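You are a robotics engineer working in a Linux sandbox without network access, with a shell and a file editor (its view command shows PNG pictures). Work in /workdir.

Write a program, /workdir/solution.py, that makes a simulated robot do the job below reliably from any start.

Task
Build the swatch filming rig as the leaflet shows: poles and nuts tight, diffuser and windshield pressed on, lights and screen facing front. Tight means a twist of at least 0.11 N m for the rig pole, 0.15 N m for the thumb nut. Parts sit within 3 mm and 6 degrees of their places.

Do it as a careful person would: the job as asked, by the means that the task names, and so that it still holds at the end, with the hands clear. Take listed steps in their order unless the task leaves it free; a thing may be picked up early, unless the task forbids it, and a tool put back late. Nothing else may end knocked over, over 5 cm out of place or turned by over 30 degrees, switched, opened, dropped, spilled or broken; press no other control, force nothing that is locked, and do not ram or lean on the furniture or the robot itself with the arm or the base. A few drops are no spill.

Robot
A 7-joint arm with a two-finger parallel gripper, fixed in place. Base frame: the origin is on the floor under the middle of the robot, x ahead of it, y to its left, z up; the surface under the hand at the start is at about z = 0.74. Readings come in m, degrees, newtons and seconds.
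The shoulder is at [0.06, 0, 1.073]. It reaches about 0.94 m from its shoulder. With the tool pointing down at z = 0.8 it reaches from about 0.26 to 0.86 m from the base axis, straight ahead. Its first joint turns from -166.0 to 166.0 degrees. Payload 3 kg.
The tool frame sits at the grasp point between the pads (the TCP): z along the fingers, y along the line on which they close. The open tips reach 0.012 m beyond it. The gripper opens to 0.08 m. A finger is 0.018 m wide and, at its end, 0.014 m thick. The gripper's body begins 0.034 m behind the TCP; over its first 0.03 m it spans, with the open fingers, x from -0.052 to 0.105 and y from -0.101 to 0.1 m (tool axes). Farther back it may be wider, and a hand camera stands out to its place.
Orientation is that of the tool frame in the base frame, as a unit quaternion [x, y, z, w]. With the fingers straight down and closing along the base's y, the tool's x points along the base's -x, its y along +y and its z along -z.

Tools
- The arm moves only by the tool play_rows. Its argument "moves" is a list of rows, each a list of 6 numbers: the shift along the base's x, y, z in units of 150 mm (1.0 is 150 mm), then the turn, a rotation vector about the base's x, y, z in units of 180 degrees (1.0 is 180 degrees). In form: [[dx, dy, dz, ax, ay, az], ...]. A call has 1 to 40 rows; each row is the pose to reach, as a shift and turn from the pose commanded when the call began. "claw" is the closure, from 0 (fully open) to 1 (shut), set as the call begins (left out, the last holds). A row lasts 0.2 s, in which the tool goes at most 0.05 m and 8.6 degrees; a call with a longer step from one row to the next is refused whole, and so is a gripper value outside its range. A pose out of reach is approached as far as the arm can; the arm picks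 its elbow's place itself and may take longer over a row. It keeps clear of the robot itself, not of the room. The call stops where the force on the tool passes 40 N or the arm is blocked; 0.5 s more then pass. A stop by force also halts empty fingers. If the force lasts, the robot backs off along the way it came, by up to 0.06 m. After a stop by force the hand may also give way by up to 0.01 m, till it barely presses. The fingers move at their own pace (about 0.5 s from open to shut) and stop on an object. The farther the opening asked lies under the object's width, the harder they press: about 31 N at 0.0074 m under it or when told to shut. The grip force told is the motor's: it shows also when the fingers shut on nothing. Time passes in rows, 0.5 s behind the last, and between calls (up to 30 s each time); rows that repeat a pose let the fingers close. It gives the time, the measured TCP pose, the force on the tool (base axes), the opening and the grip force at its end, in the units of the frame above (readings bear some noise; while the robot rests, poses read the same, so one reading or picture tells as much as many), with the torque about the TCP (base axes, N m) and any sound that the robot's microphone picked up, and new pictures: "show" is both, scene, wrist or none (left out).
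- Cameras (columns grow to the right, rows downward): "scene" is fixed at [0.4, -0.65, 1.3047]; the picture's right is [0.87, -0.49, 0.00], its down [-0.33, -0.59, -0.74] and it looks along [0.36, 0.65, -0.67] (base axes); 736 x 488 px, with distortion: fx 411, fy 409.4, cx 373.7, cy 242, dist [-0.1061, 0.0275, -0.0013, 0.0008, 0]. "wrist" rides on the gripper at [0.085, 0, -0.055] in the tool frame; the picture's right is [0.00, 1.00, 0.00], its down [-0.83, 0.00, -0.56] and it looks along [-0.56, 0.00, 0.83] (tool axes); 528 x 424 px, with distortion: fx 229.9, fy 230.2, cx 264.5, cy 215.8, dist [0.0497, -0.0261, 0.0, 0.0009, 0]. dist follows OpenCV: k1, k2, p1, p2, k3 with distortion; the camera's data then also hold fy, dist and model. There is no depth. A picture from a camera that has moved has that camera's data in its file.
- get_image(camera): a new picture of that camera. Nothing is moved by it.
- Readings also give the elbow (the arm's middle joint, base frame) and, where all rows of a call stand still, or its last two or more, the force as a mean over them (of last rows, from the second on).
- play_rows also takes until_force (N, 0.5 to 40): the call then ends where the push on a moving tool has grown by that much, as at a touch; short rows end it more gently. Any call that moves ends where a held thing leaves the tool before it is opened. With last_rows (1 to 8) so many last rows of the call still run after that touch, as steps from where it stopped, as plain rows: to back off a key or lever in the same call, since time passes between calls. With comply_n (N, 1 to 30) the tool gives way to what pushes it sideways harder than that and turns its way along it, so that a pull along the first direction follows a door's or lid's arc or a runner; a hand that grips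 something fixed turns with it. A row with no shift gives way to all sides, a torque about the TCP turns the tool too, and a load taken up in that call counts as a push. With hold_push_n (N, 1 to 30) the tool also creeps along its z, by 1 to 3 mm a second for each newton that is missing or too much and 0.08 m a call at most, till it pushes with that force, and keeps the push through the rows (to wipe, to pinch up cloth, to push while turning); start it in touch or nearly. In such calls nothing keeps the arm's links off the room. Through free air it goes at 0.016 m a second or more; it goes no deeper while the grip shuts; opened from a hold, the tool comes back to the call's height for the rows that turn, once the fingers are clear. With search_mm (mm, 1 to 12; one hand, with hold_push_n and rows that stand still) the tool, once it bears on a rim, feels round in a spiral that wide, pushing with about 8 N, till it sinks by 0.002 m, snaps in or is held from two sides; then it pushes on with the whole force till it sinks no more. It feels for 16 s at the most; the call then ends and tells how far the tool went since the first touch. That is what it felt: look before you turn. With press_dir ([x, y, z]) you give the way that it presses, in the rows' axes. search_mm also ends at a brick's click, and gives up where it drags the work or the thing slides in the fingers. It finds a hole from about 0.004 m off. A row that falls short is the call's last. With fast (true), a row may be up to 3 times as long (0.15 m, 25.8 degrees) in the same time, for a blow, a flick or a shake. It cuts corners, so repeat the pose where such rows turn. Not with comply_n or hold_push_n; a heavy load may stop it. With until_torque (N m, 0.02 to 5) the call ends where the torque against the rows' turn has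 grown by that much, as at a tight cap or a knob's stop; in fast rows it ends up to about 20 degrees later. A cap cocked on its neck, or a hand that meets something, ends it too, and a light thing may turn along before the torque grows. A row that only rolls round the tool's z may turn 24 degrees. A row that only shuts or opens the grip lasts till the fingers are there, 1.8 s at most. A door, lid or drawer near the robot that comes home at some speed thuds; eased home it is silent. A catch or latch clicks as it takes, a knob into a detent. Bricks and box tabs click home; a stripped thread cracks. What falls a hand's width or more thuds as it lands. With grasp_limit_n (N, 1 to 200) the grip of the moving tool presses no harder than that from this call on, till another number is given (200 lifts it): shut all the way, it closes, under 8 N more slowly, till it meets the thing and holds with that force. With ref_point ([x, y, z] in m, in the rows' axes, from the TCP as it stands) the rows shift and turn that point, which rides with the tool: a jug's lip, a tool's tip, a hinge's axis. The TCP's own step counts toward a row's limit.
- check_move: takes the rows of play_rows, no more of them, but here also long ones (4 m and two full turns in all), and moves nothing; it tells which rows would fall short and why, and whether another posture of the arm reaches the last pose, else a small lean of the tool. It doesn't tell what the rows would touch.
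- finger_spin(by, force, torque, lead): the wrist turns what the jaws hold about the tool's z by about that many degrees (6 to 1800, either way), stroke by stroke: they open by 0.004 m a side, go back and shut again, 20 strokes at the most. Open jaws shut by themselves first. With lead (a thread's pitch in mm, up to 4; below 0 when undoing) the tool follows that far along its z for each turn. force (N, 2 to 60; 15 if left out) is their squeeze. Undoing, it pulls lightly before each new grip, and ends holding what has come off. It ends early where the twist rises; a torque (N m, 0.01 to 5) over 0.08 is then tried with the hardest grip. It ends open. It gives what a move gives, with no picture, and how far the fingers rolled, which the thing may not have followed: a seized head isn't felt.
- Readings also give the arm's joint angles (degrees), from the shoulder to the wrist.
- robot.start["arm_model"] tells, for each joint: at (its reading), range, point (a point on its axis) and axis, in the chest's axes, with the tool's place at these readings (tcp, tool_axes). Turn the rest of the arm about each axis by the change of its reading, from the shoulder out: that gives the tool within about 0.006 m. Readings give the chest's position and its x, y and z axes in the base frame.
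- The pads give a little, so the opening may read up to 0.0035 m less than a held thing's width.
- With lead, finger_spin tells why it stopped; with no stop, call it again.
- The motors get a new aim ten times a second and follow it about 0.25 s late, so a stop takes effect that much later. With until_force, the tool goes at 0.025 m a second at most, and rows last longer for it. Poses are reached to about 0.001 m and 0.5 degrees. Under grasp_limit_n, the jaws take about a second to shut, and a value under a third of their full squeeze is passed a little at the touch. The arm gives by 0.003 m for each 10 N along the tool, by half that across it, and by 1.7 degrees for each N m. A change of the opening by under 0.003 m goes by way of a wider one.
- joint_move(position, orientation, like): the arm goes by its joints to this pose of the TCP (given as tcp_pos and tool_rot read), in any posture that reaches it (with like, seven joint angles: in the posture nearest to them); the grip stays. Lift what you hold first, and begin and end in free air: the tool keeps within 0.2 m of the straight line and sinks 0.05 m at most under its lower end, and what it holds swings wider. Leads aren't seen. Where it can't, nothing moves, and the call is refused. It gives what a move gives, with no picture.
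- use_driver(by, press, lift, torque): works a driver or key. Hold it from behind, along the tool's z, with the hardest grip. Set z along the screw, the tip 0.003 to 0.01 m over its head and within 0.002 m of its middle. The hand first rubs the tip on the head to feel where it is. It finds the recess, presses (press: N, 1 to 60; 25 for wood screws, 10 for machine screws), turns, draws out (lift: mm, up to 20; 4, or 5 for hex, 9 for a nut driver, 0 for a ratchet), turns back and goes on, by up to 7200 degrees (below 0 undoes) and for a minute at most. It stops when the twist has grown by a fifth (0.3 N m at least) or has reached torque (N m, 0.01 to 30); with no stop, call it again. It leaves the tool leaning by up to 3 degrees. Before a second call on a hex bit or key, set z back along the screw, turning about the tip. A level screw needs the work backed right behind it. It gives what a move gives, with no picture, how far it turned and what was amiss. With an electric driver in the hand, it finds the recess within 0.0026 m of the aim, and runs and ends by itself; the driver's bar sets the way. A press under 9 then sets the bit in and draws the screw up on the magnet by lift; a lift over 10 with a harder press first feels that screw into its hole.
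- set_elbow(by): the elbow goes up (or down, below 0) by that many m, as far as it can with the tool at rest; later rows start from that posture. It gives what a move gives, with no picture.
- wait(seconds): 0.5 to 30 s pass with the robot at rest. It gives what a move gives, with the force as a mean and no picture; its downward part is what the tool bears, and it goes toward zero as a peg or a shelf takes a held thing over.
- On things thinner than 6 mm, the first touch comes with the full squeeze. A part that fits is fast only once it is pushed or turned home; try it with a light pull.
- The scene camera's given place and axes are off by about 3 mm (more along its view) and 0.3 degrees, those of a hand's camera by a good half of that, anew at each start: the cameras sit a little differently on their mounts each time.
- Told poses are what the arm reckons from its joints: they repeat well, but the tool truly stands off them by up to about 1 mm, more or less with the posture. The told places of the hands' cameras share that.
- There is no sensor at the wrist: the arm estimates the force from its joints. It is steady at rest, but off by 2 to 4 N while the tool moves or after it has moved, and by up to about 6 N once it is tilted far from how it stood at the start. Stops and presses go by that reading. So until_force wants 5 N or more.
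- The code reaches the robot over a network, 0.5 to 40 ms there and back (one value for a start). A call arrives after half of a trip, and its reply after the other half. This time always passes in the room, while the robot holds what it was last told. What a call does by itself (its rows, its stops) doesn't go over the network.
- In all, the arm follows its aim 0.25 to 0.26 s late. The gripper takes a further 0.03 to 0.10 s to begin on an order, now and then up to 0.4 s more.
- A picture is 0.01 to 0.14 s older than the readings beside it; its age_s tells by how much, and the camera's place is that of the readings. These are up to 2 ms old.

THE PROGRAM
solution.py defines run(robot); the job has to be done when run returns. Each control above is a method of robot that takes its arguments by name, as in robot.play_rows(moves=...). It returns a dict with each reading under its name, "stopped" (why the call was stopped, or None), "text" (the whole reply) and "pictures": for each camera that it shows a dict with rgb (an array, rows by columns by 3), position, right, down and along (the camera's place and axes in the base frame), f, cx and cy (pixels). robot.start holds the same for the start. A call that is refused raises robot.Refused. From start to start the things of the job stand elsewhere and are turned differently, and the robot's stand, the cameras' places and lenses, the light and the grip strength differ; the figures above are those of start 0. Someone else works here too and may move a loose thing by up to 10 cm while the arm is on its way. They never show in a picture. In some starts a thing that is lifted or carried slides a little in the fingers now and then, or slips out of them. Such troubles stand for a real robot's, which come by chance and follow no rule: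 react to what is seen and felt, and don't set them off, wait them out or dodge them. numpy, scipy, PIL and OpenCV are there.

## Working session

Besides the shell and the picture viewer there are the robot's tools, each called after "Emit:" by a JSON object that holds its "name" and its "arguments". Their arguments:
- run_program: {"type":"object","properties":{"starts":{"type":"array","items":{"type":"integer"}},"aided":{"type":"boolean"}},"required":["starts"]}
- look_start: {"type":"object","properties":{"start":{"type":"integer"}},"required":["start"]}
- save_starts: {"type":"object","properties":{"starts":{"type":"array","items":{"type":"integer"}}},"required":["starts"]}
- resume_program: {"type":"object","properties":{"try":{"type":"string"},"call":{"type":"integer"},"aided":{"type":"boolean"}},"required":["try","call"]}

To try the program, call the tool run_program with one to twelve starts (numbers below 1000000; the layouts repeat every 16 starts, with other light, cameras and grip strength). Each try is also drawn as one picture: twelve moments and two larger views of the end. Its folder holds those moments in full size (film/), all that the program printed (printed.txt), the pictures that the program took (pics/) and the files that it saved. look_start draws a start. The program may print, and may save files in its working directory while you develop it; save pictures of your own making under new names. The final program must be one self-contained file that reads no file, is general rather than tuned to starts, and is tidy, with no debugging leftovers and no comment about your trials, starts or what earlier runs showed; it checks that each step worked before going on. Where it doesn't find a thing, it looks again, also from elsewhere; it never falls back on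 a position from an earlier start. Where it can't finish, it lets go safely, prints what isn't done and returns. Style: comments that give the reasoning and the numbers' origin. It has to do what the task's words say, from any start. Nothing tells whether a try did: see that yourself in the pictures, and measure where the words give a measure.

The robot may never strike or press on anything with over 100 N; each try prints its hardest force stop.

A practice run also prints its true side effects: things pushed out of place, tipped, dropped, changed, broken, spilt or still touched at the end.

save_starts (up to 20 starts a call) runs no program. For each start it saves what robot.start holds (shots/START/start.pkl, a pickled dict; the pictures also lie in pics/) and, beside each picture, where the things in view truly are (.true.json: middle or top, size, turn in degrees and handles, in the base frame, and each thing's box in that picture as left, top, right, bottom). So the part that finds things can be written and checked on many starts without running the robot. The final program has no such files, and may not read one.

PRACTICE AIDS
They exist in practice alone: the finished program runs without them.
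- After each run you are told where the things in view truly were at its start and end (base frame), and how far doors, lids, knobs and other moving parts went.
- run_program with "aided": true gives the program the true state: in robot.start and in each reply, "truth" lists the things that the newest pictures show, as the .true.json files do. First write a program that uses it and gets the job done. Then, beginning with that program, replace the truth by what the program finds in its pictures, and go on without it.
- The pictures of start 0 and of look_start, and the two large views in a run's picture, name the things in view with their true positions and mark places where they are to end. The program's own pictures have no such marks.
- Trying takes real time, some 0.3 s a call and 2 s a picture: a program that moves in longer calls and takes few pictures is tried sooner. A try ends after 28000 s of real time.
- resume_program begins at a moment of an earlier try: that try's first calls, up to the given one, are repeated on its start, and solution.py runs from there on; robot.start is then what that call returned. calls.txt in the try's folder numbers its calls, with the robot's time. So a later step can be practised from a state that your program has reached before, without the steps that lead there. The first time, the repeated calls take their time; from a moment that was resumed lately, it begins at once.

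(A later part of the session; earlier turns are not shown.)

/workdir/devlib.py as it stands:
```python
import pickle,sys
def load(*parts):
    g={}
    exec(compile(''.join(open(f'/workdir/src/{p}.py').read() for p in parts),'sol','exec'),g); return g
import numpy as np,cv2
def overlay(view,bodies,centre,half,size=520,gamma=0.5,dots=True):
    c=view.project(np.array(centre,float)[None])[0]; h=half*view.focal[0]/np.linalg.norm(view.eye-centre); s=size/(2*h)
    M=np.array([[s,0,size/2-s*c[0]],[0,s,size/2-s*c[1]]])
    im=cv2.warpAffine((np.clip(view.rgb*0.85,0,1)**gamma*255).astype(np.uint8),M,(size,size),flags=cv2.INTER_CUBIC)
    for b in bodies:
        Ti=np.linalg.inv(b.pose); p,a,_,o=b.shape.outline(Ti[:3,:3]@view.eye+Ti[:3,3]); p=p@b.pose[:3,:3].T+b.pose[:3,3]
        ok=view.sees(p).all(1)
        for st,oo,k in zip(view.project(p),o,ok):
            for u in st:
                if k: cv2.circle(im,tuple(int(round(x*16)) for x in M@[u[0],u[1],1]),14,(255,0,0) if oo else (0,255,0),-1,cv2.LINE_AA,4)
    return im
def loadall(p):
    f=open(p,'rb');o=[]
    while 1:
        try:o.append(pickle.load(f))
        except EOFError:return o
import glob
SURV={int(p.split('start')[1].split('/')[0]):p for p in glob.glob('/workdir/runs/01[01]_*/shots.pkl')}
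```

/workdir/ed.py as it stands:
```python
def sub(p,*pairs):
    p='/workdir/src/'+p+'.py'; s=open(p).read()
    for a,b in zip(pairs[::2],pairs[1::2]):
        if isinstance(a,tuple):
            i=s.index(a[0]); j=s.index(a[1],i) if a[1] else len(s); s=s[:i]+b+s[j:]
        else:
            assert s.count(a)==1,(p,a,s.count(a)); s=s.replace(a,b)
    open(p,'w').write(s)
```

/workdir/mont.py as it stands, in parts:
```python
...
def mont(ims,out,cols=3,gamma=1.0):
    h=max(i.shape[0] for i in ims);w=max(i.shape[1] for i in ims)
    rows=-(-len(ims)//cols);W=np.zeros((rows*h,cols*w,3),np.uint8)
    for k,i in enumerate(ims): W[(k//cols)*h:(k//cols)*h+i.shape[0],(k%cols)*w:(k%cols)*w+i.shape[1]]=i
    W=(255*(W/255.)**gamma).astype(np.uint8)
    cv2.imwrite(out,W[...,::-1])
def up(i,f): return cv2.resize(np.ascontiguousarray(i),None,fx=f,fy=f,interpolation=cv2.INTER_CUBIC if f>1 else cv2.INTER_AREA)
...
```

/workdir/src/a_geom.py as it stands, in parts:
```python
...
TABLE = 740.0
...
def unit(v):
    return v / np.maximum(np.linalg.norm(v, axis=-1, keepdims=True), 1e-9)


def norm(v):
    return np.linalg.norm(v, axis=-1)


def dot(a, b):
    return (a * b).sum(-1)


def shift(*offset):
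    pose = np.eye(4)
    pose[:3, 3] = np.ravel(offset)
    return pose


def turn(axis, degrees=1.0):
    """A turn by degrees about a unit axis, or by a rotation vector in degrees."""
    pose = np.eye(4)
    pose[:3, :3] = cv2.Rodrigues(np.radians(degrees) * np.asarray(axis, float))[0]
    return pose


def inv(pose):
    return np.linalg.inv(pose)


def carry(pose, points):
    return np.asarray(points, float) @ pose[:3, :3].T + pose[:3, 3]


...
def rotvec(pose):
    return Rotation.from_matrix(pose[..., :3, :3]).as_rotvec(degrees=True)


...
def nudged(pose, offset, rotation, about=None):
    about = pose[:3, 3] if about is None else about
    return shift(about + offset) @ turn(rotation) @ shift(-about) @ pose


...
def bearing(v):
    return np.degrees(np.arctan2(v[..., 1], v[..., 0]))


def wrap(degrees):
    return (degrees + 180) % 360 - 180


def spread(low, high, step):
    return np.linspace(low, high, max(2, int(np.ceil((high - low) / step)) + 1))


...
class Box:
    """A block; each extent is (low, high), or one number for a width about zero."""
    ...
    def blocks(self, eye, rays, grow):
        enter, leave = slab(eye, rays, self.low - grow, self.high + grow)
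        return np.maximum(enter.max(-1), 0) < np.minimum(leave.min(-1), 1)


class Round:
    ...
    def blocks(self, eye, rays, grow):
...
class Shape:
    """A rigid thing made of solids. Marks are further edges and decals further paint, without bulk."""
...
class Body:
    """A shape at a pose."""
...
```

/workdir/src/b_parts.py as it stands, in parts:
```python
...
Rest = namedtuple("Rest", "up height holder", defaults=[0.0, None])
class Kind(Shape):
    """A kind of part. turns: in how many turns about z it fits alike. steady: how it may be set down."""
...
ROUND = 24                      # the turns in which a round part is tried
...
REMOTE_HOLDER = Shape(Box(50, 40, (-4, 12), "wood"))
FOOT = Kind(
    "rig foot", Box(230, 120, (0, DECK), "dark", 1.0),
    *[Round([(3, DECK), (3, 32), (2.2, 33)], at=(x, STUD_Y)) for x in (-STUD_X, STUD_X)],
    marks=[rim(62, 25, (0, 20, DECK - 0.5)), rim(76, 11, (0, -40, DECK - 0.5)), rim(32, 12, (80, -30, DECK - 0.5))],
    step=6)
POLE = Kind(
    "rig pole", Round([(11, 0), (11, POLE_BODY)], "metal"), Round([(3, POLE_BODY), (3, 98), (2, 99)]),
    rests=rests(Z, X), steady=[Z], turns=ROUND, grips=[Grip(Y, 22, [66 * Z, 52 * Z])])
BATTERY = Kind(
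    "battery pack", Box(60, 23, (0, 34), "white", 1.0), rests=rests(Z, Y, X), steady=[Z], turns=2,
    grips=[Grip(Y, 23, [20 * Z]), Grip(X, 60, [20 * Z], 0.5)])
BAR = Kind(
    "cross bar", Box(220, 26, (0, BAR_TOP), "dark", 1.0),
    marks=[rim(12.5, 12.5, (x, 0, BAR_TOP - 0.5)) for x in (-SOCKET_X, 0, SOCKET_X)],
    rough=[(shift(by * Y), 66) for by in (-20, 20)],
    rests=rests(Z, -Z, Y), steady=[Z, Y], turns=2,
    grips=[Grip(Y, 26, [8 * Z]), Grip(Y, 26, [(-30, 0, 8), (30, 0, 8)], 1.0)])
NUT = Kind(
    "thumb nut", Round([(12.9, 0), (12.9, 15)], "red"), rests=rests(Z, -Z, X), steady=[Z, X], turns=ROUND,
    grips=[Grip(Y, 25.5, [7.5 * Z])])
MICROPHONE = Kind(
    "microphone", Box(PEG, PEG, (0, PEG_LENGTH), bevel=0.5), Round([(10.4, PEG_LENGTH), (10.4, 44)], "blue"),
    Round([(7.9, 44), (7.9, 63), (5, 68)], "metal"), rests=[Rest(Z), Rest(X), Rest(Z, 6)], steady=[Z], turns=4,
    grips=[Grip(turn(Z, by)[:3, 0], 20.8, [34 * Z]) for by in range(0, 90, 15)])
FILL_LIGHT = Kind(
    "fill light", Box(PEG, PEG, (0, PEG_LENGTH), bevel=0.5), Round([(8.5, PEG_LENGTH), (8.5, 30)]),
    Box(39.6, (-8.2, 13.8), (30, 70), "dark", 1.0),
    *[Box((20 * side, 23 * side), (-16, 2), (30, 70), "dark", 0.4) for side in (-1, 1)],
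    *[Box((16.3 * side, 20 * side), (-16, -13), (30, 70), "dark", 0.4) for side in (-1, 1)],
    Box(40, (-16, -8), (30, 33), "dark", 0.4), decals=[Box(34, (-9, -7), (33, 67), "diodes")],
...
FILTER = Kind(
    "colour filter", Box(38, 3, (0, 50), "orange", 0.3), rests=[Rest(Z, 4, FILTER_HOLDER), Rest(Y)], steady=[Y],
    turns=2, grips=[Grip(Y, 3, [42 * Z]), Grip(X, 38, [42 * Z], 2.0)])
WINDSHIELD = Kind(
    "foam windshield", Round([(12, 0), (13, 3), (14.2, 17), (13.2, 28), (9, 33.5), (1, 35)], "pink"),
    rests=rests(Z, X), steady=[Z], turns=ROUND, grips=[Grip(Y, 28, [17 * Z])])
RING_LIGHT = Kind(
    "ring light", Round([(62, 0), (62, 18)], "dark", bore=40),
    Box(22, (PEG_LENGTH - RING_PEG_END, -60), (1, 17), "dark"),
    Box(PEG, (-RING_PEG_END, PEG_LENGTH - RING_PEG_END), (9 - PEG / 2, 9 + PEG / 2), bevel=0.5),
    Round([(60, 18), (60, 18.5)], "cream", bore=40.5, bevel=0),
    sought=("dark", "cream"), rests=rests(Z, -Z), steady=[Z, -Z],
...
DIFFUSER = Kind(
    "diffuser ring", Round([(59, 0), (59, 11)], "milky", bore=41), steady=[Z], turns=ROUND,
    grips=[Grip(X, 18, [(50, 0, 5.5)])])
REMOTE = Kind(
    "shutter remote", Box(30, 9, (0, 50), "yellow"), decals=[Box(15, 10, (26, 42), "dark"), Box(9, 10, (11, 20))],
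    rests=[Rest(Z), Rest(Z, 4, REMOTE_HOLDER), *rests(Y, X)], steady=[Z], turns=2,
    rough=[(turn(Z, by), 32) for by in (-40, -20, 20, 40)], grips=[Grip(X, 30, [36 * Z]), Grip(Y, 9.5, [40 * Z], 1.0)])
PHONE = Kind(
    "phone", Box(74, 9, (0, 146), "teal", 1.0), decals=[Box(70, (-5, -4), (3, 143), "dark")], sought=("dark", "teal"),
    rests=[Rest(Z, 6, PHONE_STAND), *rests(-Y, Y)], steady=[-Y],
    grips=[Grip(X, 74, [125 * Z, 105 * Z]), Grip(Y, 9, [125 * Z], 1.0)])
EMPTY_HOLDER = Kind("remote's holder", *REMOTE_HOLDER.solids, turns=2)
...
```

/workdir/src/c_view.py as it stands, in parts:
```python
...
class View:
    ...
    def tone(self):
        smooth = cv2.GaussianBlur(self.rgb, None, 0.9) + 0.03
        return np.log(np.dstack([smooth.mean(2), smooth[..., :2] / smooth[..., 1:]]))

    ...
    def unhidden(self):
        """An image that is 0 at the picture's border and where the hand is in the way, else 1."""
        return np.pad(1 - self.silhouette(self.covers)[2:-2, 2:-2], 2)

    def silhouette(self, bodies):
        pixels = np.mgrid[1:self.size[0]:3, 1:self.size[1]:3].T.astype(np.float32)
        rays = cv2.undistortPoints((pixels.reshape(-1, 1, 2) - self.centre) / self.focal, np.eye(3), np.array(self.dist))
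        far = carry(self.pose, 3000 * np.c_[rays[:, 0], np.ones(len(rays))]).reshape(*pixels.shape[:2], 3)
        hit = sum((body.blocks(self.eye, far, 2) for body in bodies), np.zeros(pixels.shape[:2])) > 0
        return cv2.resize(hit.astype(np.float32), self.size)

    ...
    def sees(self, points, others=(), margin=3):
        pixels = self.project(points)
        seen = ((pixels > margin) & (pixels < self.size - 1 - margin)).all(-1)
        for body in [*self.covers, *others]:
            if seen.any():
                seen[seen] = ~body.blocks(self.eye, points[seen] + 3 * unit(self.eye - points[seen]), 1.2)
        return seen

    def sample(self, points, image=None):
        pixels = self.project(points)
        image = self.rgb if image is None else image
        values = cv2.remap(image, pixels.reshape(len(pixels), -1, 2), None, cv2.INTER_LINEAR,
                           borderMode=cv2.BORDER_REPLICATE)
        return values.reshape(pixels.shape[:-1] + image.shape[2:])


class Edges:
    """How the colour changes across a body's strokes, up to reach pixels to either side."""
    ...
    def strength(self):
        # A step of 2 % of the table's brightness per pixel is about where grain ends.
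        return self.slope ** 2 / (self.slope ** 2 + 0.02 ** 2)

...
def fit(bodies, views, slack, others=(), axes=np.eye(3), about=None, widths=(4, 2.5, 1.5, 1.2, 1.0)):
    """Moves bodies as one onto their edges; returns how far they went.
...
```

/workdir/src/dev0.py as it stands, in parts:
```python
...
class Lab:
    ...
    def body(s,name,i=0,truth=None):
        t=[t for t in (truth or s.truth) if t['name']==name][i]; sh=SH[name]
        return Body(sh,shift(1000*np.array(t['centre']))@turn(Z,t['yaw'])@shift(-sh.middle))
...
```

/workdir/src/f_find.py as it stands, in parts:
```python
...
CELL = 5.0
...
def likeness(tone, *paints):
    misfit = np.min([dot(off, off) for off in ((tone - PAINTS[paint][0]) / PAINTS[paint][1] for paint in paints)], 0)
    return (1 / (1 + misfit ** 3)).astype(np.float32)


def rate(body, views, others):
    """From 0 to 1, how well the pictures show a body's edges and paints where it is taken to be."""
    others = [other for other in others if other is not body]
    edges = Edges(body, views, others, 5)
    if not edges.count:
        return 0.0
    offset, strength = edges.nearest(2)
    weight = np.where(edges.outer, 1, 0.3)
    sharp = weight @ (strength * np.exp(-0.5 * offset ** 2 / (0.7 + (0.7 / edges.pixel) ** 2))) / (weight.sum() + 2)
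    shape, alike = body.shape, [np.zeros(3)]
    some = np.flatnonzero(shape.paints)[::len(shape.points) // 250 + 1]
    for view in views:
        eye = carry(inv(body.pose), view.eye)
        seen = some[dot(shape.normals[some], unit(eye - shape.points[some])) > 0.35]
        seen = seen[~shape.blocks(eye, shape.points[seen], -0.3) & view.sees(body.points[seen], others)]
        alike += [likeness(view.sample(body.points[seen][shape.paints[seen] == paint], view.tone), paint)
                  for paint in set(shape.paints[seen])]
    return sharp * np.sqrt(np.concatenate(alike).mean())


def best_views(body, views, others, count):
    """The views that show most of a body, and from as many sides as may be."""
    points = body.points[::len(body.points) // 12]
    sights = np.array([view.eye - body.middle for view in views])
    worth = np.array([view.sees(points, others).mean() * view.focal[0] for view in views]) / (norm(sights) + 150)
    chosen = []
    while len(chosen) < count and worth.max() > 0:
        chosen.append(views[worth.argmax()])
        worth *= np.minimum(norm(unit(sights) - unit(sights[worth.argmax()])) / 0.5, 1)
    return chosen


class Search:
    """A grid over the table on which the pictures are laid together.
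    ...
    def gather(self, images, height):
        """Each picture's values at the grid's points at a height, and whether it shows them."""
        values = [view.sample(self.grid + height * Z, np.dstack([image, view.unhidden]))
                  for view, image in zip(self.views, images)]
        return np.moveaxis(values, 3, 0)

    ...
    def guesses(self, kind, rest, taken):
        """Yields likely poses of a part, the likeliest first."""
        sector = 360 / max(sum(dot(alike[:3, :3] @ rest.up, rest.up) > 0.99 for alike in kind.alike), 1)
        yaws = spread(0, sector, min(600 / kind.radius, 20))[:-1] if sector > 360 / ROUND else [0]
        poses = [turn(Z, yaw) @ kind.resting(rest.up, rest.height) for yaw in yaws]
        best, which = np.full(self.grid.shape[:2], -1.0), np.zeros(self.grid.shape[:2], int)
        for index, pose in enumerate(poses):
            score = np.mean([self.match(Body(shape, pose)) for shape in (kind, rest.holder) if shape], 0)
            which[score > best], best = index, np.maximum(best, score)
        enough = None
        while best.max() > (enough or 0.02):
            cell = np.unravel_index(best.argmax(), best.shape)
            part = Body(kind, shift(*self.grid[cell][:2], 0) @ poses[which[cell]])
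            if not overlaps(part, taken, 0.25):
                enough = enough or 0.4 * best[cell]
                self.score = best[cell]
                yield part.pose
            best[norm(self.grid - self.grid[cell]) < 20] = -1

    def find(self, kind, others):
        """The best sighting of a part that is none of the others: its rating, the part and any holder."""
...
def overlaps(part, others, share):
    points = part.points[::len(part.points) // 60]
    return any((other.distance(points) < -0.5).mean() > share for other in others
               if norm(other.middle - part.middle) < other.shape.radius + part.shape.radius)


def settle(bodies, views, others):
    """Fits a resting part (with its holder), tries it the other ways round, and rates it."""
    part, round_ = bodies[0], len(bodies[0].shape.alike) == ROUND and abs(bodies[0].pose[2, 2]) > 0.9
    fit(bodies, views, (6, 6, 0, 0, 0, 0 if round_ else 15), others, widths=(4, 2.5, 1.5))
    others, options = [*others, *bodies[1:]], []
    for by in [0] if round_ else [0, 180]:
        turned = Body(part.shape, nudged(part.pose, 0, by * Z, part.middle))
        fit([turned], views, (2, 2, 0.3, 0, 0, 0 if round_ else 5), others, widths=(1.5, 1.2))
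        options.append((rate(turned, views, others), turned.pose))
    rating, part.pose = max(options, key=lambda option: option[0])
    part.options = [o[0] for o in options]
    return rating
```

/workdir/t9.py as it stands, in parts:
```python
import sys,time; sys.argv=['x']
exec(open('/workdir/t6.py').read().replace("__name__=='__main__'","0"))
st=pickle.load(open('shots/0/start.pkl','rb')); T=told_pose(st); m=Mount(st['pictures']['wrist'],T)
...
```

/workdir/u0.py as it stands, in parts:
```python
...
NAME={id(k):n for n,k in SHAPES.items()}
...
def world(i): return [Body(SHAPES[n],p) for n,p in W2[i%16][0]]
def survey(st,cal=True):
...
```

View /workdir/pics/a.png

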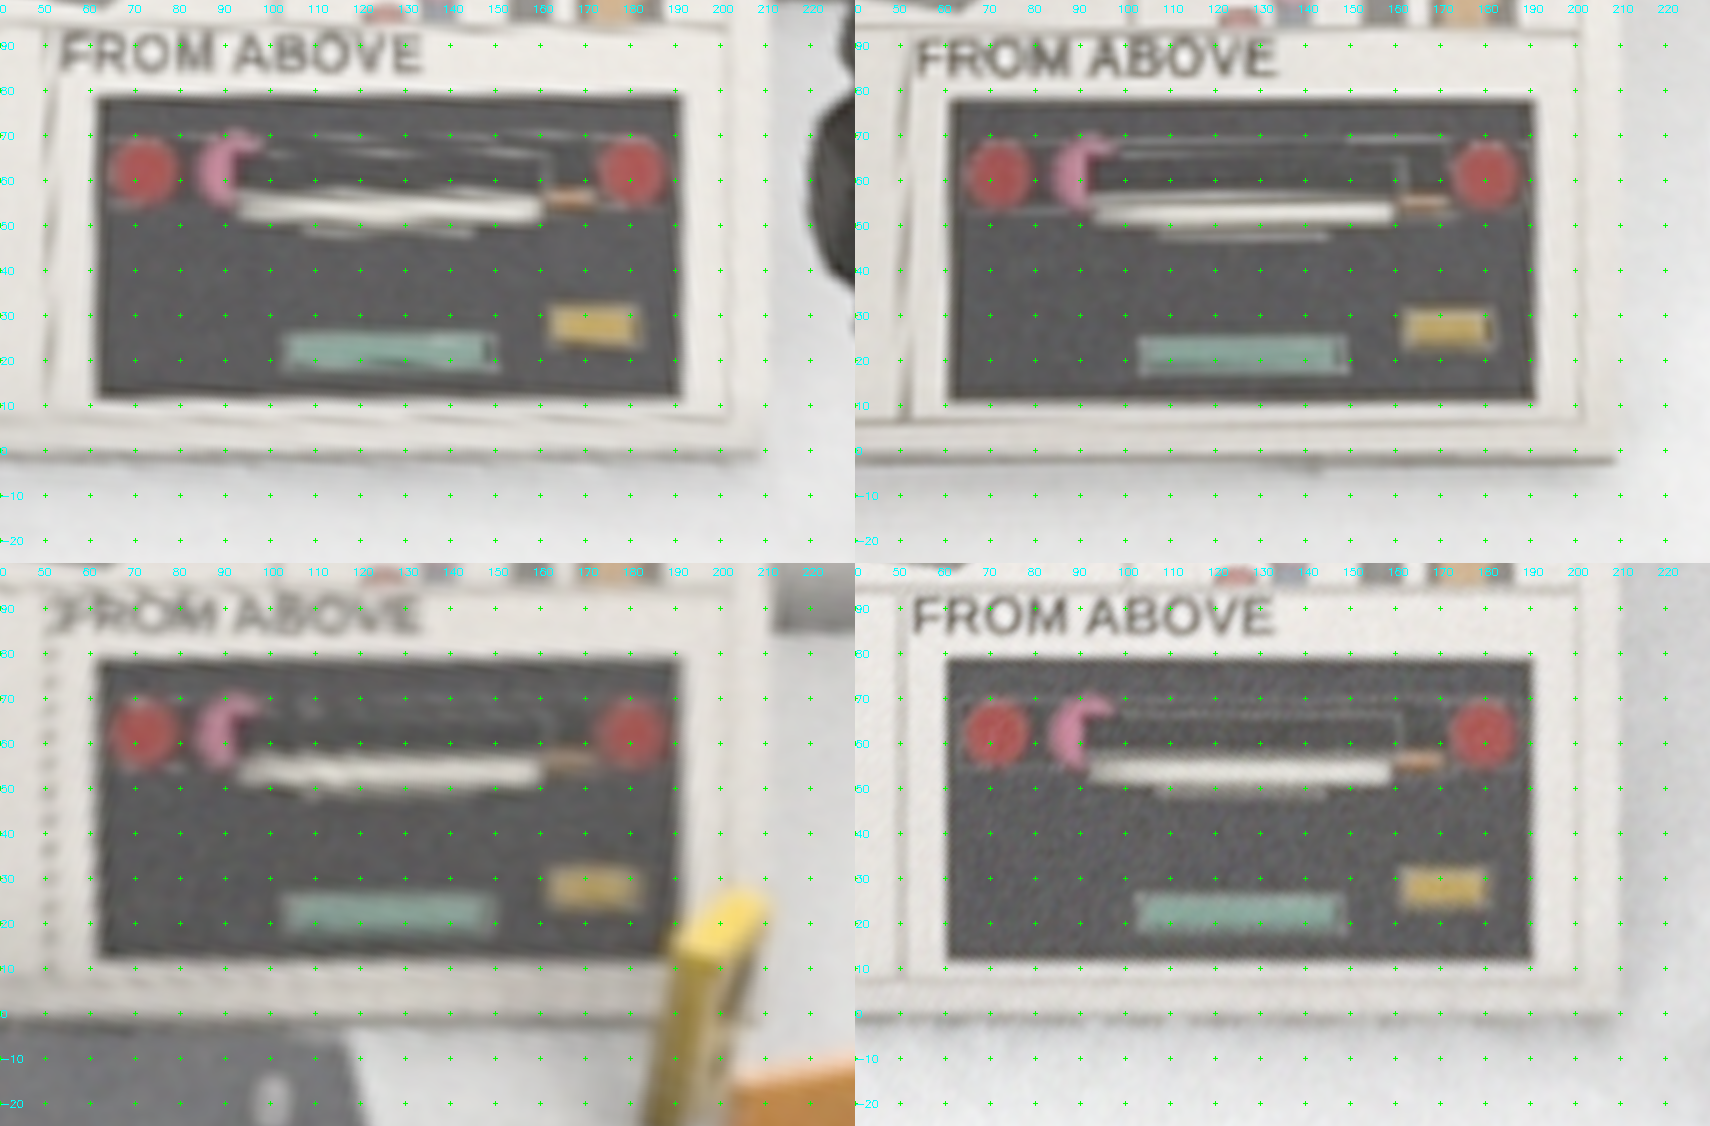

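```bash
cd /workdir; python3 - <<'E'
from ed import sub
sub('b_parts',('# The leaflet is a board','# One step of'),'''# The leaflet is a board that leans back by 30 degrees. It is found by its dark last picture.
LEAFLET = Shape(Box(420, (0, 3), (-1, 304), bevel=0), step=8)
LEAFLET_PICTURE = Kind("leaflet", Box((61, 191), (-0.3, 0), (11.5, 78.5), "dark", 0),
                       rests=[Rest(turn(X, 30)[:3, 2], 17)])

''')
sub('f_find',('        best = 0.0, []\n        for rest','def overlaps'),'''        best, found = 0.0, []
        for rest in kind.rests:
            # Once it is seen for sure, the other ways of resting need only be tried on that spot.
            sure = best > SURE
            search = Search(self.views, found[0].middle, 15 + kind.radius) if sure else self
            for count, pose in enumerate(search.guesses(kind, rest, others), 1):
                bodies = [Body(shape, pose) for shape in (kind, rest.holder) if shape]
                rating = settle(bodies, best_views(bodies[0], self.views, others, 5), others)
                self.score = search.score
                self.log(kind, rest, pose, bodies, rating)
                if rating > best + 0.03 * sure and not overlaps(bodies[0], others, 0.1):
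                    best, found = rating, bodies
                if count >= (1 if sure else 2 if best > SURE else 6):
                    break
        return best, found


''','FOUND = 0.42        # a rating from which a thing counts as seen','SEEN, SURE = 0.36, 0.5      # ratings from which a thing counts as seen, and as seen for sure')
E
cat > u4.py <<'E'
from u0 import *
ims=[]
for st in (16,18,21,24,28,29):
    V=[v for v in survey(st) if v.tag in('start','around','high','low')]; B=world(st)
    S=Search(V,[b for b in B if b.shape is FOOT][0].middle,750)
    ch=[]
    for k in range(3):
        a,w=S.gather([v.tone[...,k] for v in V],0); a=np.where(w>.9,a,np.nan); ch.append(np.nan_to_num(np.nanmedian(a,0),nan=-9))
    ims.append((np.clip(np.dstack([1+ch[0]/1.2]*3),0,1)*255).astype(np.uint8)[::-1,::-1])
    ims.append((np.clip(np.dstack([.3+ch[2]/.1]*3),0,1)*255).astype(np.uint8)[::-1,::-1])
mont([up(i,1.5) for i in ims],'pics/a.png',4)
E
python3 u4.py 2>&1 | grep -v -i warn
```

```text
  a,w=S.gather([v.tone[...,k] for v in V],0); a=np.where(w>.9,a,np.nan); ch.append(np.nan_to_num(np.nanmedian(a,0),nan=-9))
```

View /workdir/pics/a.png

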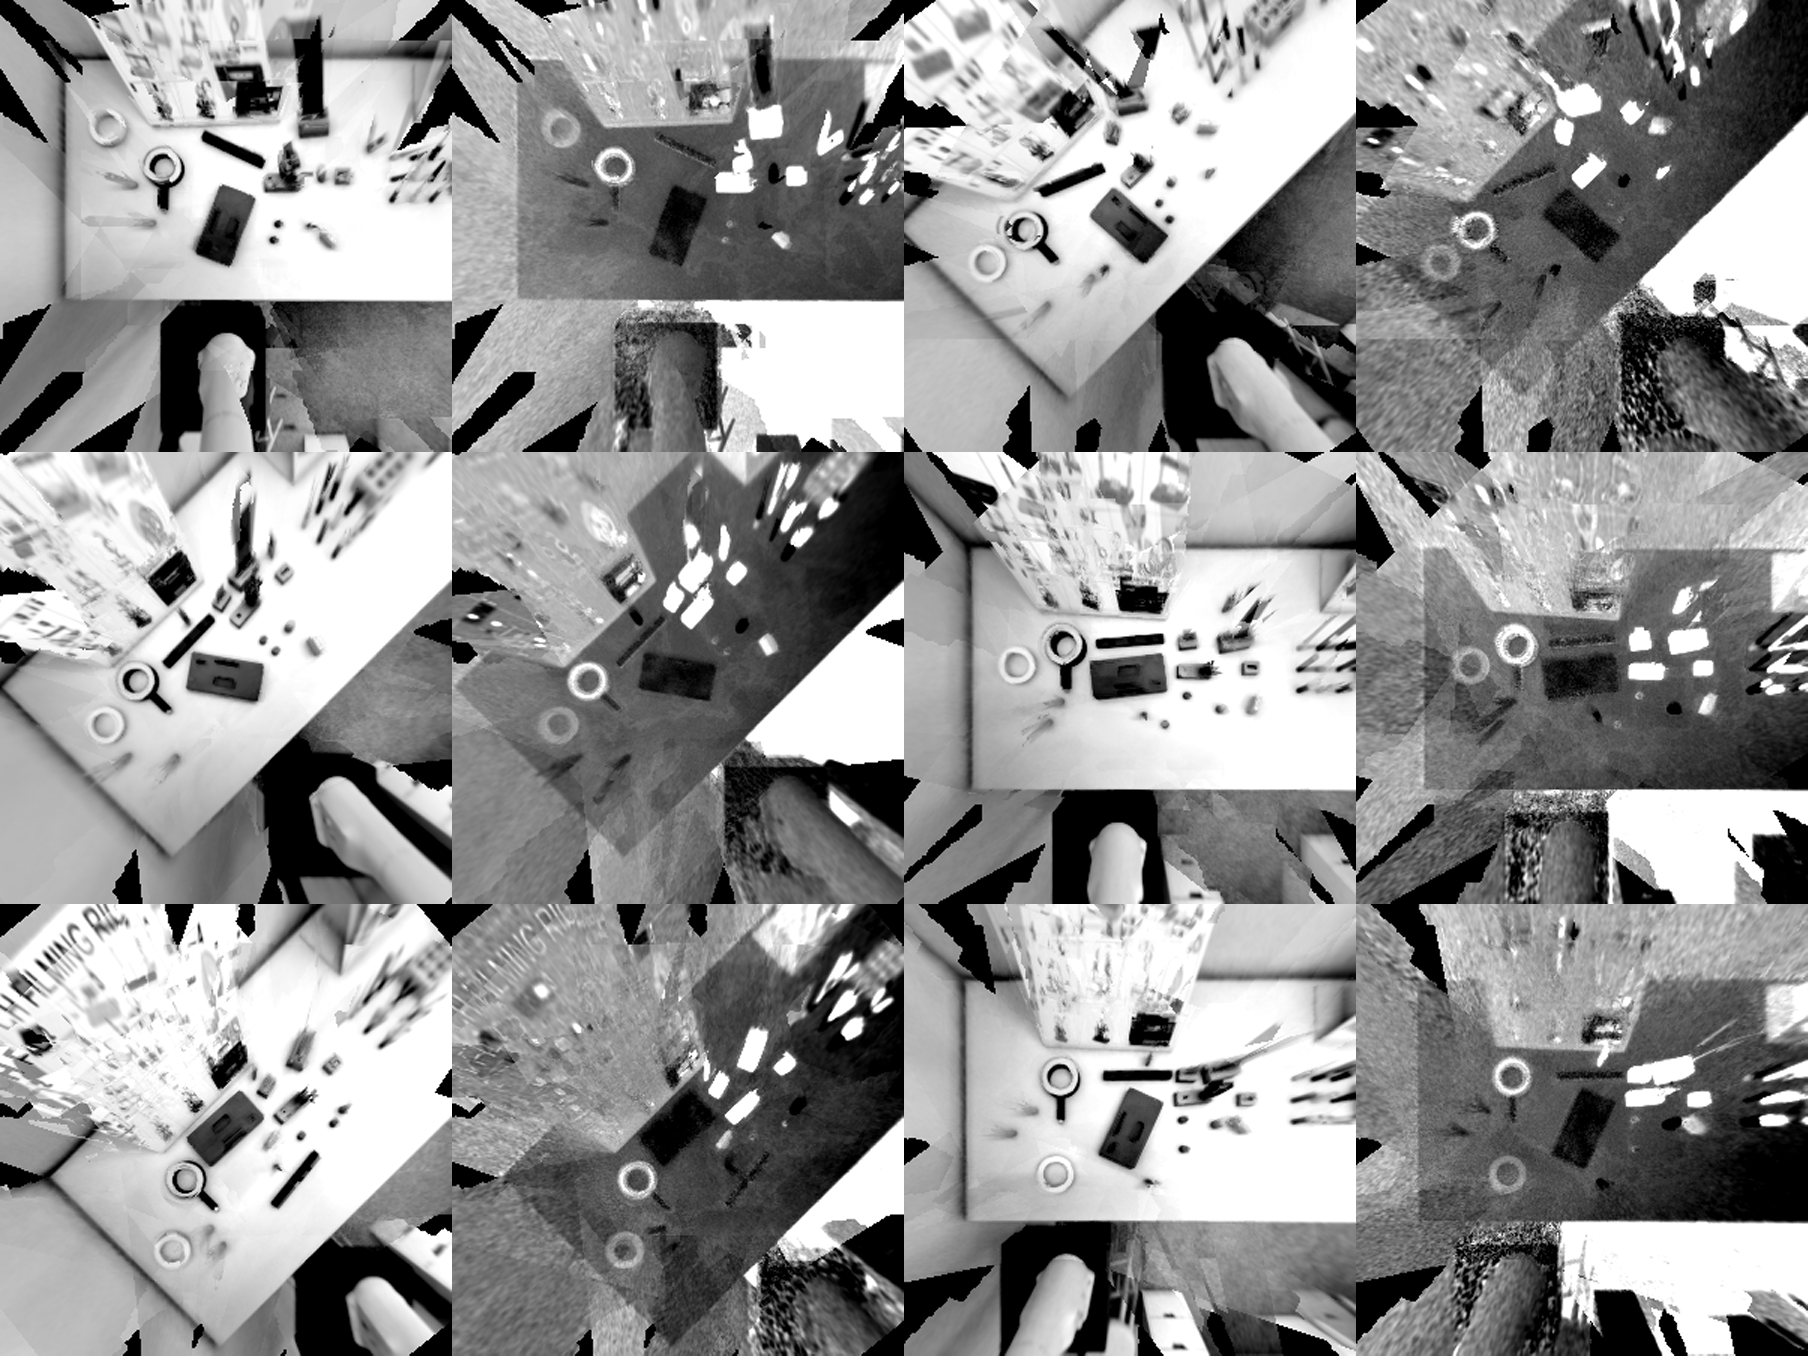

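```bash
cd /workdir; cat >> src/f_find.py <<'E'


def table_borders(views, leaflet, bodies):
    """The table's edges as (outward normal, offset): where it darkens, square to the leaflet."""
    points = np.concatenate([body.points for body in bodies if body is not leaflet])
    borders = []
    for by in range(0, 360, 90):
        out, along = turn(Z, bearing(leaflet.pose[:3, 0]) + by)[:3, :2].T
        offsets = (points @ out).max() + np.arange(0, 450, CELL)
        lines = (TABLE * Z + offsets[:, None, None] * out
                 + spread((points @ along).min() - 40, (points @ along).max() + 40, 20)[:, None] * along)
        drops, count = 0, 10
        for view in views:
            level, seen = view.sample(lines, view.tone)[..., 0], view.sees(lines, [leaflet])
            seen = seen[:-4] & seen[4:]
            drops, count = drops + (seen & (level[:-4] - level[4:] > 0.12)).sum(1), count + seen.sum(1)
        if (drops / count).max() > 0.5:
            borders.append((out, offsets[(drops / count).argmax() + 2]))
    return borders


def other_things(views, bodies, borders):
    """Points in whatever else stands on the table: where no picture sees through to a plain surface."""
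    def busy(view):
        steps = cv2.morphologyEx(view.tone, cv2.MORPH_GRADIENT, np.ones((3, 3)))
        marked = (steps[..., 0] > 0.2) | (norm(view.tone[..., 1:]) > 0.14)
        known = view.silhouette(bodies)
        return np.dstack([cv2.morphologyEx(marked * (1 - known), cv2.MORPH_CLOSE, np.ones((13, 13))), 1 - known])

    grid = np.dstack(np.meshgrid(np.arange(-300, 1200, 8), np.arange(-1100, 1100, 8), [TABLE], indexing="ij"))
    on_table = np.all([grid @ normal < offset - 30 for normal, offset in [*borders, (-Z, 0)]], 0)
    images = [busy(view) * view.unhidden[..., None] for view in views]
    known = KDTree(np.concatenate([body.points for body in bodies]))
    # What stands on the table is unbroken from there up, so each level is sought over the last.
    filled, found = on_table, []
    for height in range(12, 320, 14):
        cells = on_table & ndimage.binary_dilation(filled, iterations=2)
        points = np.r_[grid[cells] + height * Z, [0 * Z]]
        taken, shown = sum(np.concatenate([view.sample(part, image) for part in np.array_split(points, 1 + len(points) // 30000)])
                           for view, image in zip(views, images))[:-1].T
        filled = np.zeros_like(cells)
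        filled[cells] = (taken > 0.6 * shown + 0.6) & (known.query(points[:-1], distance_upper_bound=20)[0] > 15)
        found.append(grid[filled] + (height + 7) * Z)
    return np.concatenate(found)
E
cat > u3.py <<'E'
from u0 import *
ORDER=[FOOT,LEAFLET_PICTURE,BAR,RING_LIGHT,PHONE,FILL_LIGHT,FILTER,NUT,NUT,WINDSHIELD,MICROPHONE,REMOTE,EMPTY_HOLDER,DIFFUSER,BATTERY,POLE,POLE]
def err(b,B):
    if b.shape is LEAFLET_PICTURE: t=[t for t in B if t.shape is LEAFLET][0]; return norm((t.pose-b.pose)[:2,3])/2,norm(rotvec(inv(t.pose)@b.pose))
    c=[t for t in B if t.shape is (REMOTE_HOLDER if b.shape is EMPTY_HOLDER else b.shape)]
    if not c: return -1,0
    t=min(c,key=lambda t:norm(t.middle-b.middle)); return norm(t.middle-b.middle),min(norm(rotvec(inv(t.pose@a)@b.pose)) for a in b.shape.alike)
if __name__=='__main__':
  for st in map(int,sys.argv[2:]):
    A=survey(st); V=[v for v in A if v.tag in('start','around','high')]; B=world(st); known=[]
    S=Search(V,[b for b in B if b.shape is FOOT][0].middle,650); t=time.time(); out=f'{st}: '
    for k in ORDER:
        L=[]; S.log=lambda kind,rest,pose,bodies,r:L.append(([id(x) for x in kind.rests].index(id(rest)),S.score,r,err(Body(kind,pose),B),err(bodies[0],B),bodies[0].options))
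        r,bs=S.find(k,known); e=err(bs[0],B) if bs else (999,0)
        if k is LEAFLET_PICTURE: leaflet=Body(LEAFLET,bs[0].pose); fit([bs[0],leaflet],V,(2,2,1,0,0,1.5),known); known.append(leaflet)
        else: known+=bs
        ok=[i for i,l in enumerate(L) if l[4][0]<8 and l[4][1]<50]; bad=max([l[2] for l in L if l[4][0]>=20]+[0])
        out+='%s %.0f'%(NAME[id(k)][:4].lower(),100*r)+(' BAD%.0f'%(100*bad) if bad>.36 else '')+(f' rank{ok[:1]}' if ok[:1]!=[0] else '')+(' ERR %.1f %.0f°'%e if e[0]>4 or e[1]>(8 if k is not MICROPHONE else 46) else '')+(' flip%.0f'%(100*np.ptp(bs[0].options)) if bs and k in(FOOT,PHONE,FILL_LIGHT) else '')+', '
    t1=time.time(); vis=[v for v in A if v.tag.startswith('visit')]; key=lambda v:dot(v.eye,leaflet.pose[:3,0]); V+=[min(vis,key=key),max(vis,key=key)]
    bo=table_borders(V,leaflet,known); cl=other_things(V,known,bo)
    print(out,'%.0fs %.0fs'%(t1-t,time.time()-t1),[(round(wrap(bearing(n)-bearing(leaflet.pose[:3,0]))),round(o-dot(n,leaflet.pose[:3,3]))) for n,o in bo],len(cl),flush=True)
    pickle.dump(([(NAME[id(b.shape)],b.pose) for b in known],bo,cl),open(f'/tmp/found{st}.pkl','wb'))
E
export OMP_NUM_THREADS=1 OPENBLAS_NUM_THREADS=1; python3 u3.py x 16 17 18 19 20 21 22 > o1.txt 2>&1 & python3 u3.py x 23 24 25 26 28 29 30 > o2.txt 2>&1; wait; cat o1.txt o2.txt
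```

```text
16: foot 72 BAD37 flip6, leaf 34 rank[] ERR 134.3 153°, bar 67, ring 65 BAD52, phon 55 flip28, fill 59 flip12, filt 4 rank[3] ERR 5.7 23°, nut 71, nut 71, wind 25, micr 69, remo 38 ERR 4.1 24°, empt 68, diff 39 rank[] ERR 10.5 3°, batt 40, pole 77, pole 74,  29s 1s [] 51958
17: foot 74 flip10, leaf 29 rank[] ERR 46.6 7°, bar 69, ring 60 BAD48, phon 48 rank[1] flip22, fill 62 flip22, filt 56 rank[1], nut 65, nut 68, wind 68, micr 65, remo 41 ERR 4.8 30°, empt 64, diff 64, batt 51, pole 70, pole 68,  27s 1s [(90, 288), (-180, 608)] 44574
18: foot 70 flip12, leaf 29 rank[] ERR 126.8 172°, bar 62, ring 54 BAD50, phon 41 flip20, fill 55 flip24, filt 45, nut 65, nut 66, wind 65, micr 58, remo 42, empt 61, diff 59, batt 49, pole 70, pole 59,  29s 1s [] 60501
19: foot 75 flip14, leaf 26 rank[] ERR 87.1 172°, bar 0 ERR 999.0 0°, ring 64 BAD55, phon 42 rank[] ERR 12.9 2° flip18, fill 58 flip28, filt 23 ERR 2.2 9°, nut 69, nut 69, wind 74, micr 58 BAD44 ERR 9.0 4°, remo 43 BAD38 rank[] ERR 19.2 100°, empt 68, diff 71, batt 40 BAD37 ERR 6.5 90°, pole 67, pole 32 BAD39 ERR 7.8 6°,  29s 1s [] 37832
20: foot 73 flip14, leaf 25 rank[] ERR 131.6 173°, bar 73, ring 61 BAD47, phon 66 rank[1] flip38, fill 62 flip32, filt 34 ERR 2.3 24°, nut 68, nut 67, wind 66, micr 59, remo 36 ERR 4.7 26°, empt 59, diff 62, batt 51, pole 75, pole 31 rank[] ERR 9.8 0°,  24s 1s [] 36512
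21: foot 71 flip13, leaf 27 rank[] ERR 127.3 169°, bar 62, ring 56 BAD49, phon 44 rank[1] flip18, fill 56 flip21, filt 54, nut 61, nut 61, wind 68, micr 57, remo 47 rank[2] ERR 4.7 11°, empt 61, diff 60, batt 39 ERR 2.9 12°, pole 66, pole 37 ERR 6.5 6°,  29s 1s [] 31416
22: foot 70 flip13, leaf 32 rank[] ERR 135.7 180°, bar 76, ring 62 BAD48, phon 42 rank[1] flip2, fill 64 flip26, filt 59, nut 77, nut 76, wind 67, micr 65 ERR 7.2 1°, remo 61, empt 70, diff 66, batt 49 BAD44, pole 73, pole 31 rank[] ERR 9.4 2°,  28s 1s [(0, 792), (90, 658)] 8009
23: foot 77 flip14, leaf 33 rank[] ERR 128.1 174°, bar 75 BAD49, ring 64 BAD51, phon 57 flip24, fill 63 flip26, filt 67, nut 71, nut 71, wind 72, micr 51 rank[1], remo 56 ERR 4.2 0°, empt 69, diff 69, batt 52, pole 77, pole 70,  26s 1s [] 35226
24: foot 75 flip12, leaf 42 BAD42 rank[] ERR 132.3 180°, bar 75, ring 65 BAD57, phon 56 flip19, fill 68 flip33, filt 60, nut 80, nut 79, wind 69, micr 70, remo 55 ERR 4.5 11°, empt 71, diff 64, batt 54, pole 77, pole 75,  25s 1s [(0, 684)] 28967
25: foot 71 BAD38 flip11, leaf 22 rank[] ERR 18.9 13°, bar 72 ERR 1.3 180°, ring 61 BAD54, phon 56 rank[1] flip24, fill 59 flip15, filt 28, nut 66, nut 63, wind 66, micr 67, remo 40 BAD38 rank[] ERR 14.3 82°, empt 59, diff 66, batt 52, pole 56, pole 63 rank[1],  26s 1s [(90, 351)] 10936
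26: foot 67 BAD36 flip8, leaf 31 rank[] ERR 118.4 69°, bar 62, ring 59 BAD44, phon 48 flip24, fill 59 flip22, filt 52, nut 60, nut 63, wind 65, micr 59, remo 40, empt 61, diff 66, batt 47, pole 70, pole 67,  26s 1s [] 63355
28: foot 74 flip13, leaf 34 ERR 5.9 3°, bar 74, ring 61 BAD56, phon 58 flip7, fill 64 flip27, filt 48, nut 66, nut 65, wind 73, micr 68, remo 51, empt 65, diff 35 ERR 4.9 7°, batt 52, pole 74, pole 74,  21s 1s [(90, 215), (-180, 530), (-90, 579)] 4285
29: foot 71 BAD40 flip6, leaf 29 rank[] ERR 116.8 178°, bar 68, ring 63 BAD49, phon 53 rank[1] flip3, fill 63 flip17, filt 44, nut 65, nut 66, wind 69, micr 69, remo 54, empt 68, diff 64, batt 51, pole 73, pole 47,  22s 1s [(0, 684), (90, 488)] 12638
30: foot 72 flip10, leaf 18 rank[] ERR 76.1 177°, bar 78, ring 60 BAD51, phon 39 rank[5] flip17, fill 57 flip19, filt 58 BAD38, nut 66, nut 65, wind 70, micr 52 ERR 6.6 20°, remo 44 ERR 3.9 19°, empt 63, diff 68 rank[1], batt 56, pole 73, pole 67,  25s 1s [(0, 675), (-90, 249)] 38962
```

```bash
cd /workdir; python3 - <<'E'
from ed import sub
sub('f_find',('def rate(','def best_views'),'''def rate(body, views, others, shifts=np.zeros((1, 3))):
    """From 0 to 1, how well the pictures show a body's edges and paints if it is moved by each shift."""
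    others = [other for other in others if other is not body]
    edges = Edges(body, views, others, 6 + np.ceil(norm(shifts).max() / 2))
    if not edges.count:
        return np.zeros(len(shifts))
    weight = np.where(edges.outer, 1, 0.3)
    sharp = weight @ edges.support(edges.across @ shifts.T / edges.pixel[:, None]) / (weight.sum() + 2)
    shape, alike = body.shape, [np.zeros((2, len(shifts)))]
    some = np.flatnonzero(shape.paints)[::len(shape.points) // 120 + 1]
    for view in views:
        eye = carry(inv(body.pose), view.eye)
        seen = some[dot(shape.normals[some], unit(eye - shape.points[some])) > 0.35]
        points = carry(body.pose, shape.points[seen] - 0.5 * shape.normals[seen])
        shown = ~shape.blocks(eye, shape.points[seen], -0.3) & view.sees(points, others)
        alike += [likeness(view.sample(points[shown & (shape.paints[seen] == paint), None] + shifts, view.tone), paint)
                  for paint in set(shape.paints[seen[shown]])]
    return sharp * np.sqrt(np.concatenate(alike).mean(0))


''',('def settle(','def table_borders'),'''def settle(bodies, views, others, reach=16):
    """Brings a resting part (with its holder) to the shift and turn that rate best; returns the rating."""
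    part, kind = bodies[0], bodies[0].shape
    sector = yaw_sector(kind, part.pose[2, :3])
    yaws = spread(0, sector, min(400 / kind.radius, 12))[:-1]
    # The longer a thing is, the better its direction is known already, though not which end is which.
    yaws = yaws[np.abs(np.sin(np.radians(yaws))) < 25 / np.ptp(part.points[:, :2], axis=0).max() * 2]
    shifts = np.mgrid[-reach:reach + 1:2, -reach:reach + 1:2, :1].reshape(3, -1).T
    turned = [nudged(part.pose, 0, yaw * Z, part.middle) for yaw in yaws]
    ratings = np.array([sum(rate(Body(body.shape, pose), views, others, shifts) for body in bodies) for pose in turned])
    which, by = np.unravel_index(ratings.argmax(), ratings.shape)
    for body in bodies:
        body.pose = shift(shifts[by]) @ turned[which]
    fit(bodies, views, (3, 3, 0.3, 0, 0, 8 * bool(sector)), others, widths=(2, 1.5, 1.2))
    part.options = [ratings[:len(yaws) // 4 + 1].max(), ratings[len(yaws) // 4:].max()]
    return np.mean([rate(body, views, [*others, *bodies]) for body in bodies])


''',('        sector = 360 / max','        poses = [turn(Z, yaw) @ kind.resting'),'''        yaws = spread(0, yaw_sector(kind, rest.up), min(600 / kind.radius, 30))[:-1]
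''','''def best_views''','''def yaw_sector(kind, up):
    """The turn about the vertical after which a resting part looks the same again; 0 if it is round."""
    alike = sum(dot(pose[:3, :3] @ up, up) > 0.999 for pose in kind.alike)
    return 360 / alike if alike < ROUND else 0


def best_views''')
s=open('u3.py').read()
s=s.replace("+(' flip%.0f'%(100*np.ptp(bs[0].options)) if bs and k in(FOOT,PHONE,FILL_LIGHT) else '')","")
open('u3.py','w').write(s)
E
cat > r3.sh <<'E'
export OMP_NUM_THREADS=1 OPENBLAS_NUM_THREADS=1; python3 u3.py $1 16 17 18 19 20 21 22 > o1.txt 2>&1 & python3 u3.py $1 23 24 25 26 28 29 30 > o2.txt 2>&1; wait; cat o1.txt o2.txt
E
sh r3.sh x
```

```text
Traceback (most recent call last):
  File "/workdir/u3.py", line 14, in <module>
    r,bs=S.find(k,known); e=err(bs[0],B) if bs else (999,0)
         ~~~~~~^^^^^^^^^
  File "sol", line 1193, in find
  File "sol", line 1218, in settle
  File "sol", line 1218, in <genexpr>
  File "sol", line 1098, in rate
AttributeError: 'Edges' object has no attribute 'support'
Traceback (most recent call last):
  File "/workdir/u3.py", line 14, in <module>
    r,bs=S.find(k,known); e=err(bs[0],B) if bs else (999,0)
         ~~~~~~^^^^^^^^^
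  File "sol", line 1193, in find
  File "sol", line 1218, in settle
  File "sol", line 1218, in <genexpr>
  File "sol", line 1098, in rate
AttributeError: 'Edges' object has no attribute 'support'
```

```bash
cd /workdir; python3 - <<'E'
from ed import sub
sub('c_view','''    def levers(self''','''    def support(self, moves):
        """How well a step is borne out where each stroke gets to by each of its moves (pixels)."""
        leading = self.slope / (ndimage.maximum_filter1d(self.slope, 13, 1) + 1e-9)
        peaks = self.strength() * np.sqrt(leading) * (self.slope == ndimage.maximum_filter1d(self.slope, 3, 1))
        # A pixel's doubt in the picture, and 0.7 mm in the model.
        doubt = 0.7 + (0.7 / self.pixel[:, None]) ** 2
        near = np.max([np.roll(peaks, lag, 1) * np.exp(-0.5 * (lag * self.STEP) ** 2 / doubt) for lag in range(-6, 7)], 0)
        index = np.rint((moves - self.offsets[0]) / self.STEP).astype(int) + 1
        return np.take_along_axis(np.pad(near, ((0, 0), (1, 1))), np.clip(index, 0, len(self.offsets) + 1), 1)

    def levers(self''')
E
sh r3.sh x
```

```text
16: foot 76 BAD39, leaf 34 rank[] ERR 134.8 153°, bar 65, ring 66 BAD54, phon 52 ERR 4.9 1°, fill 64, filt 24 rank[3], nut 72, nut 79, wind 39 rank[] ERR 6.7 90°, micr 71, remo 56, empt 60, diff 68, batt 46 BAD39, pole 77, pole 79,  48s 1s [] 51919
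17: foot 75, leaf 72 BAD72 rank[] ERR 44.7 1°, bar 72 ERR 1.0 180°, ring 63 BAD49, phon 51 rank[1], fill 62, filt 52 rank[1], nut 66, nut 67, wind 68, micr 66, remo 50, empt 57, diff 63 BAD52, batt 51, pole 69, pole 68,  60s 1s [(90, 221), (-180, 582), (-90, 576)] 7519
18: foot 68, leaf 63 rank[5], bar 62, ring 57 BAD52, phon 47, fill 55, filt 48, nut 65, nut 65, wind 67, micr 59, remo 43, empt 52, diff 59 BAD49, batt 54 BAD54 ERR 465.1 35°, pole 69, pole 59,  68s 1s [(90, 210), (-180, 548), (-90, 585)] 4868
19: foot 77 BAD38, leaf 31 rank[] ERR 90.8 171°, bar 14 rank[] ERR 47.0 90°, ring 66 BAD57, phon 45 BAD36 rank[1], fill 61, filt 62, nut 70, nut 72, wind 75, micr 63 BAD52, remo 52 BAD37 ERR 4.2 11°, empt 53, diff 71, batt 45 BAD42 ERR 6.4 1°, pole 67, pole 64,  58s 1s [] 37740
20: foot 72, leaf 72 ERR 4.5 0°, bar 72, ring 63 BAD48, phon 60 rank[1], fill 62, filt 53, nut 69, nut 70, wind 66, micr 59, remo 53, empt 50, diff 64, batt 50 BAD42, pole 74, pole 74,  50s 1s [(90, 211), (-180, 536), (-90, 582)] 6490
21: foot 72, leaf 73 rank[5], bar 63, ring 57 BAD50, phon 36 rank[1], fill 60, filt 51, nut 60, nut 66, wind 70, micr 60, remo 47, empt 53, diff 60, batt 44, pole 65, pole 63,  71s 1s [(90, 234), (-180, 505), (-90, 576)] 8279
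22: foot 70, leaf 72, bar 75, ring 65 BAD50, phon 43 rank[5] ERR 2.4 179°, fill 67, filt 57, nut 77, nut 77, wind 69, micr 67, remo 61, empt 60, diff 65, batt 50 BAD50 ERR 618.0 93°, pole 71, pole 69,  63s 1s [(90, 220), (-180, 531), (-90, 578)] 4668
23: foot 76, leaf 70 rank[5], bar 77 ERR 2.5 180°, ring 66 BAD53, phon 53 ERR 5.0 1°, fill 64, filt 56, nut 72, nut 75, wind 72, micr 55 rank[1], remo 55 ERR 4.3 0°, empt 59, diff 69 BAD40, batt 53 BAD53 ERR 376.5 90°, pole 76, pole 69,  61s 1s [(90, 212), (-180, 524), (-90, 580)] 8144
24: foot 76, leaf 73 BAD43, bar 74, ring 67 BAD58, phon 47, fill 69, filt 60, nut 81, nut 83, wind 70, micr 73, remo 57, empt 60, diff 66, batt 53, pole 76, pole 74,  65s 1s [(90, 250), (-180, 429)] 25307
25: foot 70, leaf 72, bar 72 ERR 1.1 180°, ring 64 BAD55, phon 49 rank[1], fill 66, filt 44, nut 67, nut 69, wind 66, micr 68, remo 52 BAD43, empt 52, diff 66, batt 49 BAD40, pole 68, pole 66,  71s 1s [(90, 208), (-180, 546), (-90, 573)] 2410
26: foot 69, leaf 66, bar 67 BAD38 ERR 1.5 180°, ring 60 BAD53, phon 50, fill 59, filt 52, nut 60, nut 69 ERR 0.4 180°, wind 66, micr 59, remo 42, empt 53, diff 65, batt 46 BAD39, pole 69, pole 64,  63s 1s [(90, 210), (-180, 502), (-90, 589)] 11495
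28: foot 73, leaf 79, bar 72, ring 63 BAD61, phon 44, fill 66, filt 54, nut 66, nut 67, wind 74, micr 70, remo 51, empt 58, diff 58, batt 50 BAD38, pole 73, pole 72,  67s 1s [(90, 204), (-180, 519), (-90, 583)] 4251
29: foot 75, leaf 29 rank[] ERR 128.0 167°, bar 70, ring 64 BAD51, phon 45 rank[5] ERR 2.9 179°, fill 66, filt 47, nut 67, nut 67, wind 70, micr 70, remo 55, empt 59, diff 64, batt 49 BAD38, pole 74, pole 76,  70s 1s [] 33495
30: foot 74, leaf 24 rank[] ERR 79.6 180°, bar 77, ring 62 BAD54, phon 28 rank[5] ERR 682.0 179°, fill 60, filt 34 rank[2] ERR 51.9 101°, nut 67, nut 67, wind 72, micr 68, remo 48 ERR 3.3 13°, empt 49 BAD47 rank[2], diff 69 rank[1], batt 54, pole 72, pole 67,  67s 1s [(0, 682), (-90, 275)] 40363
```

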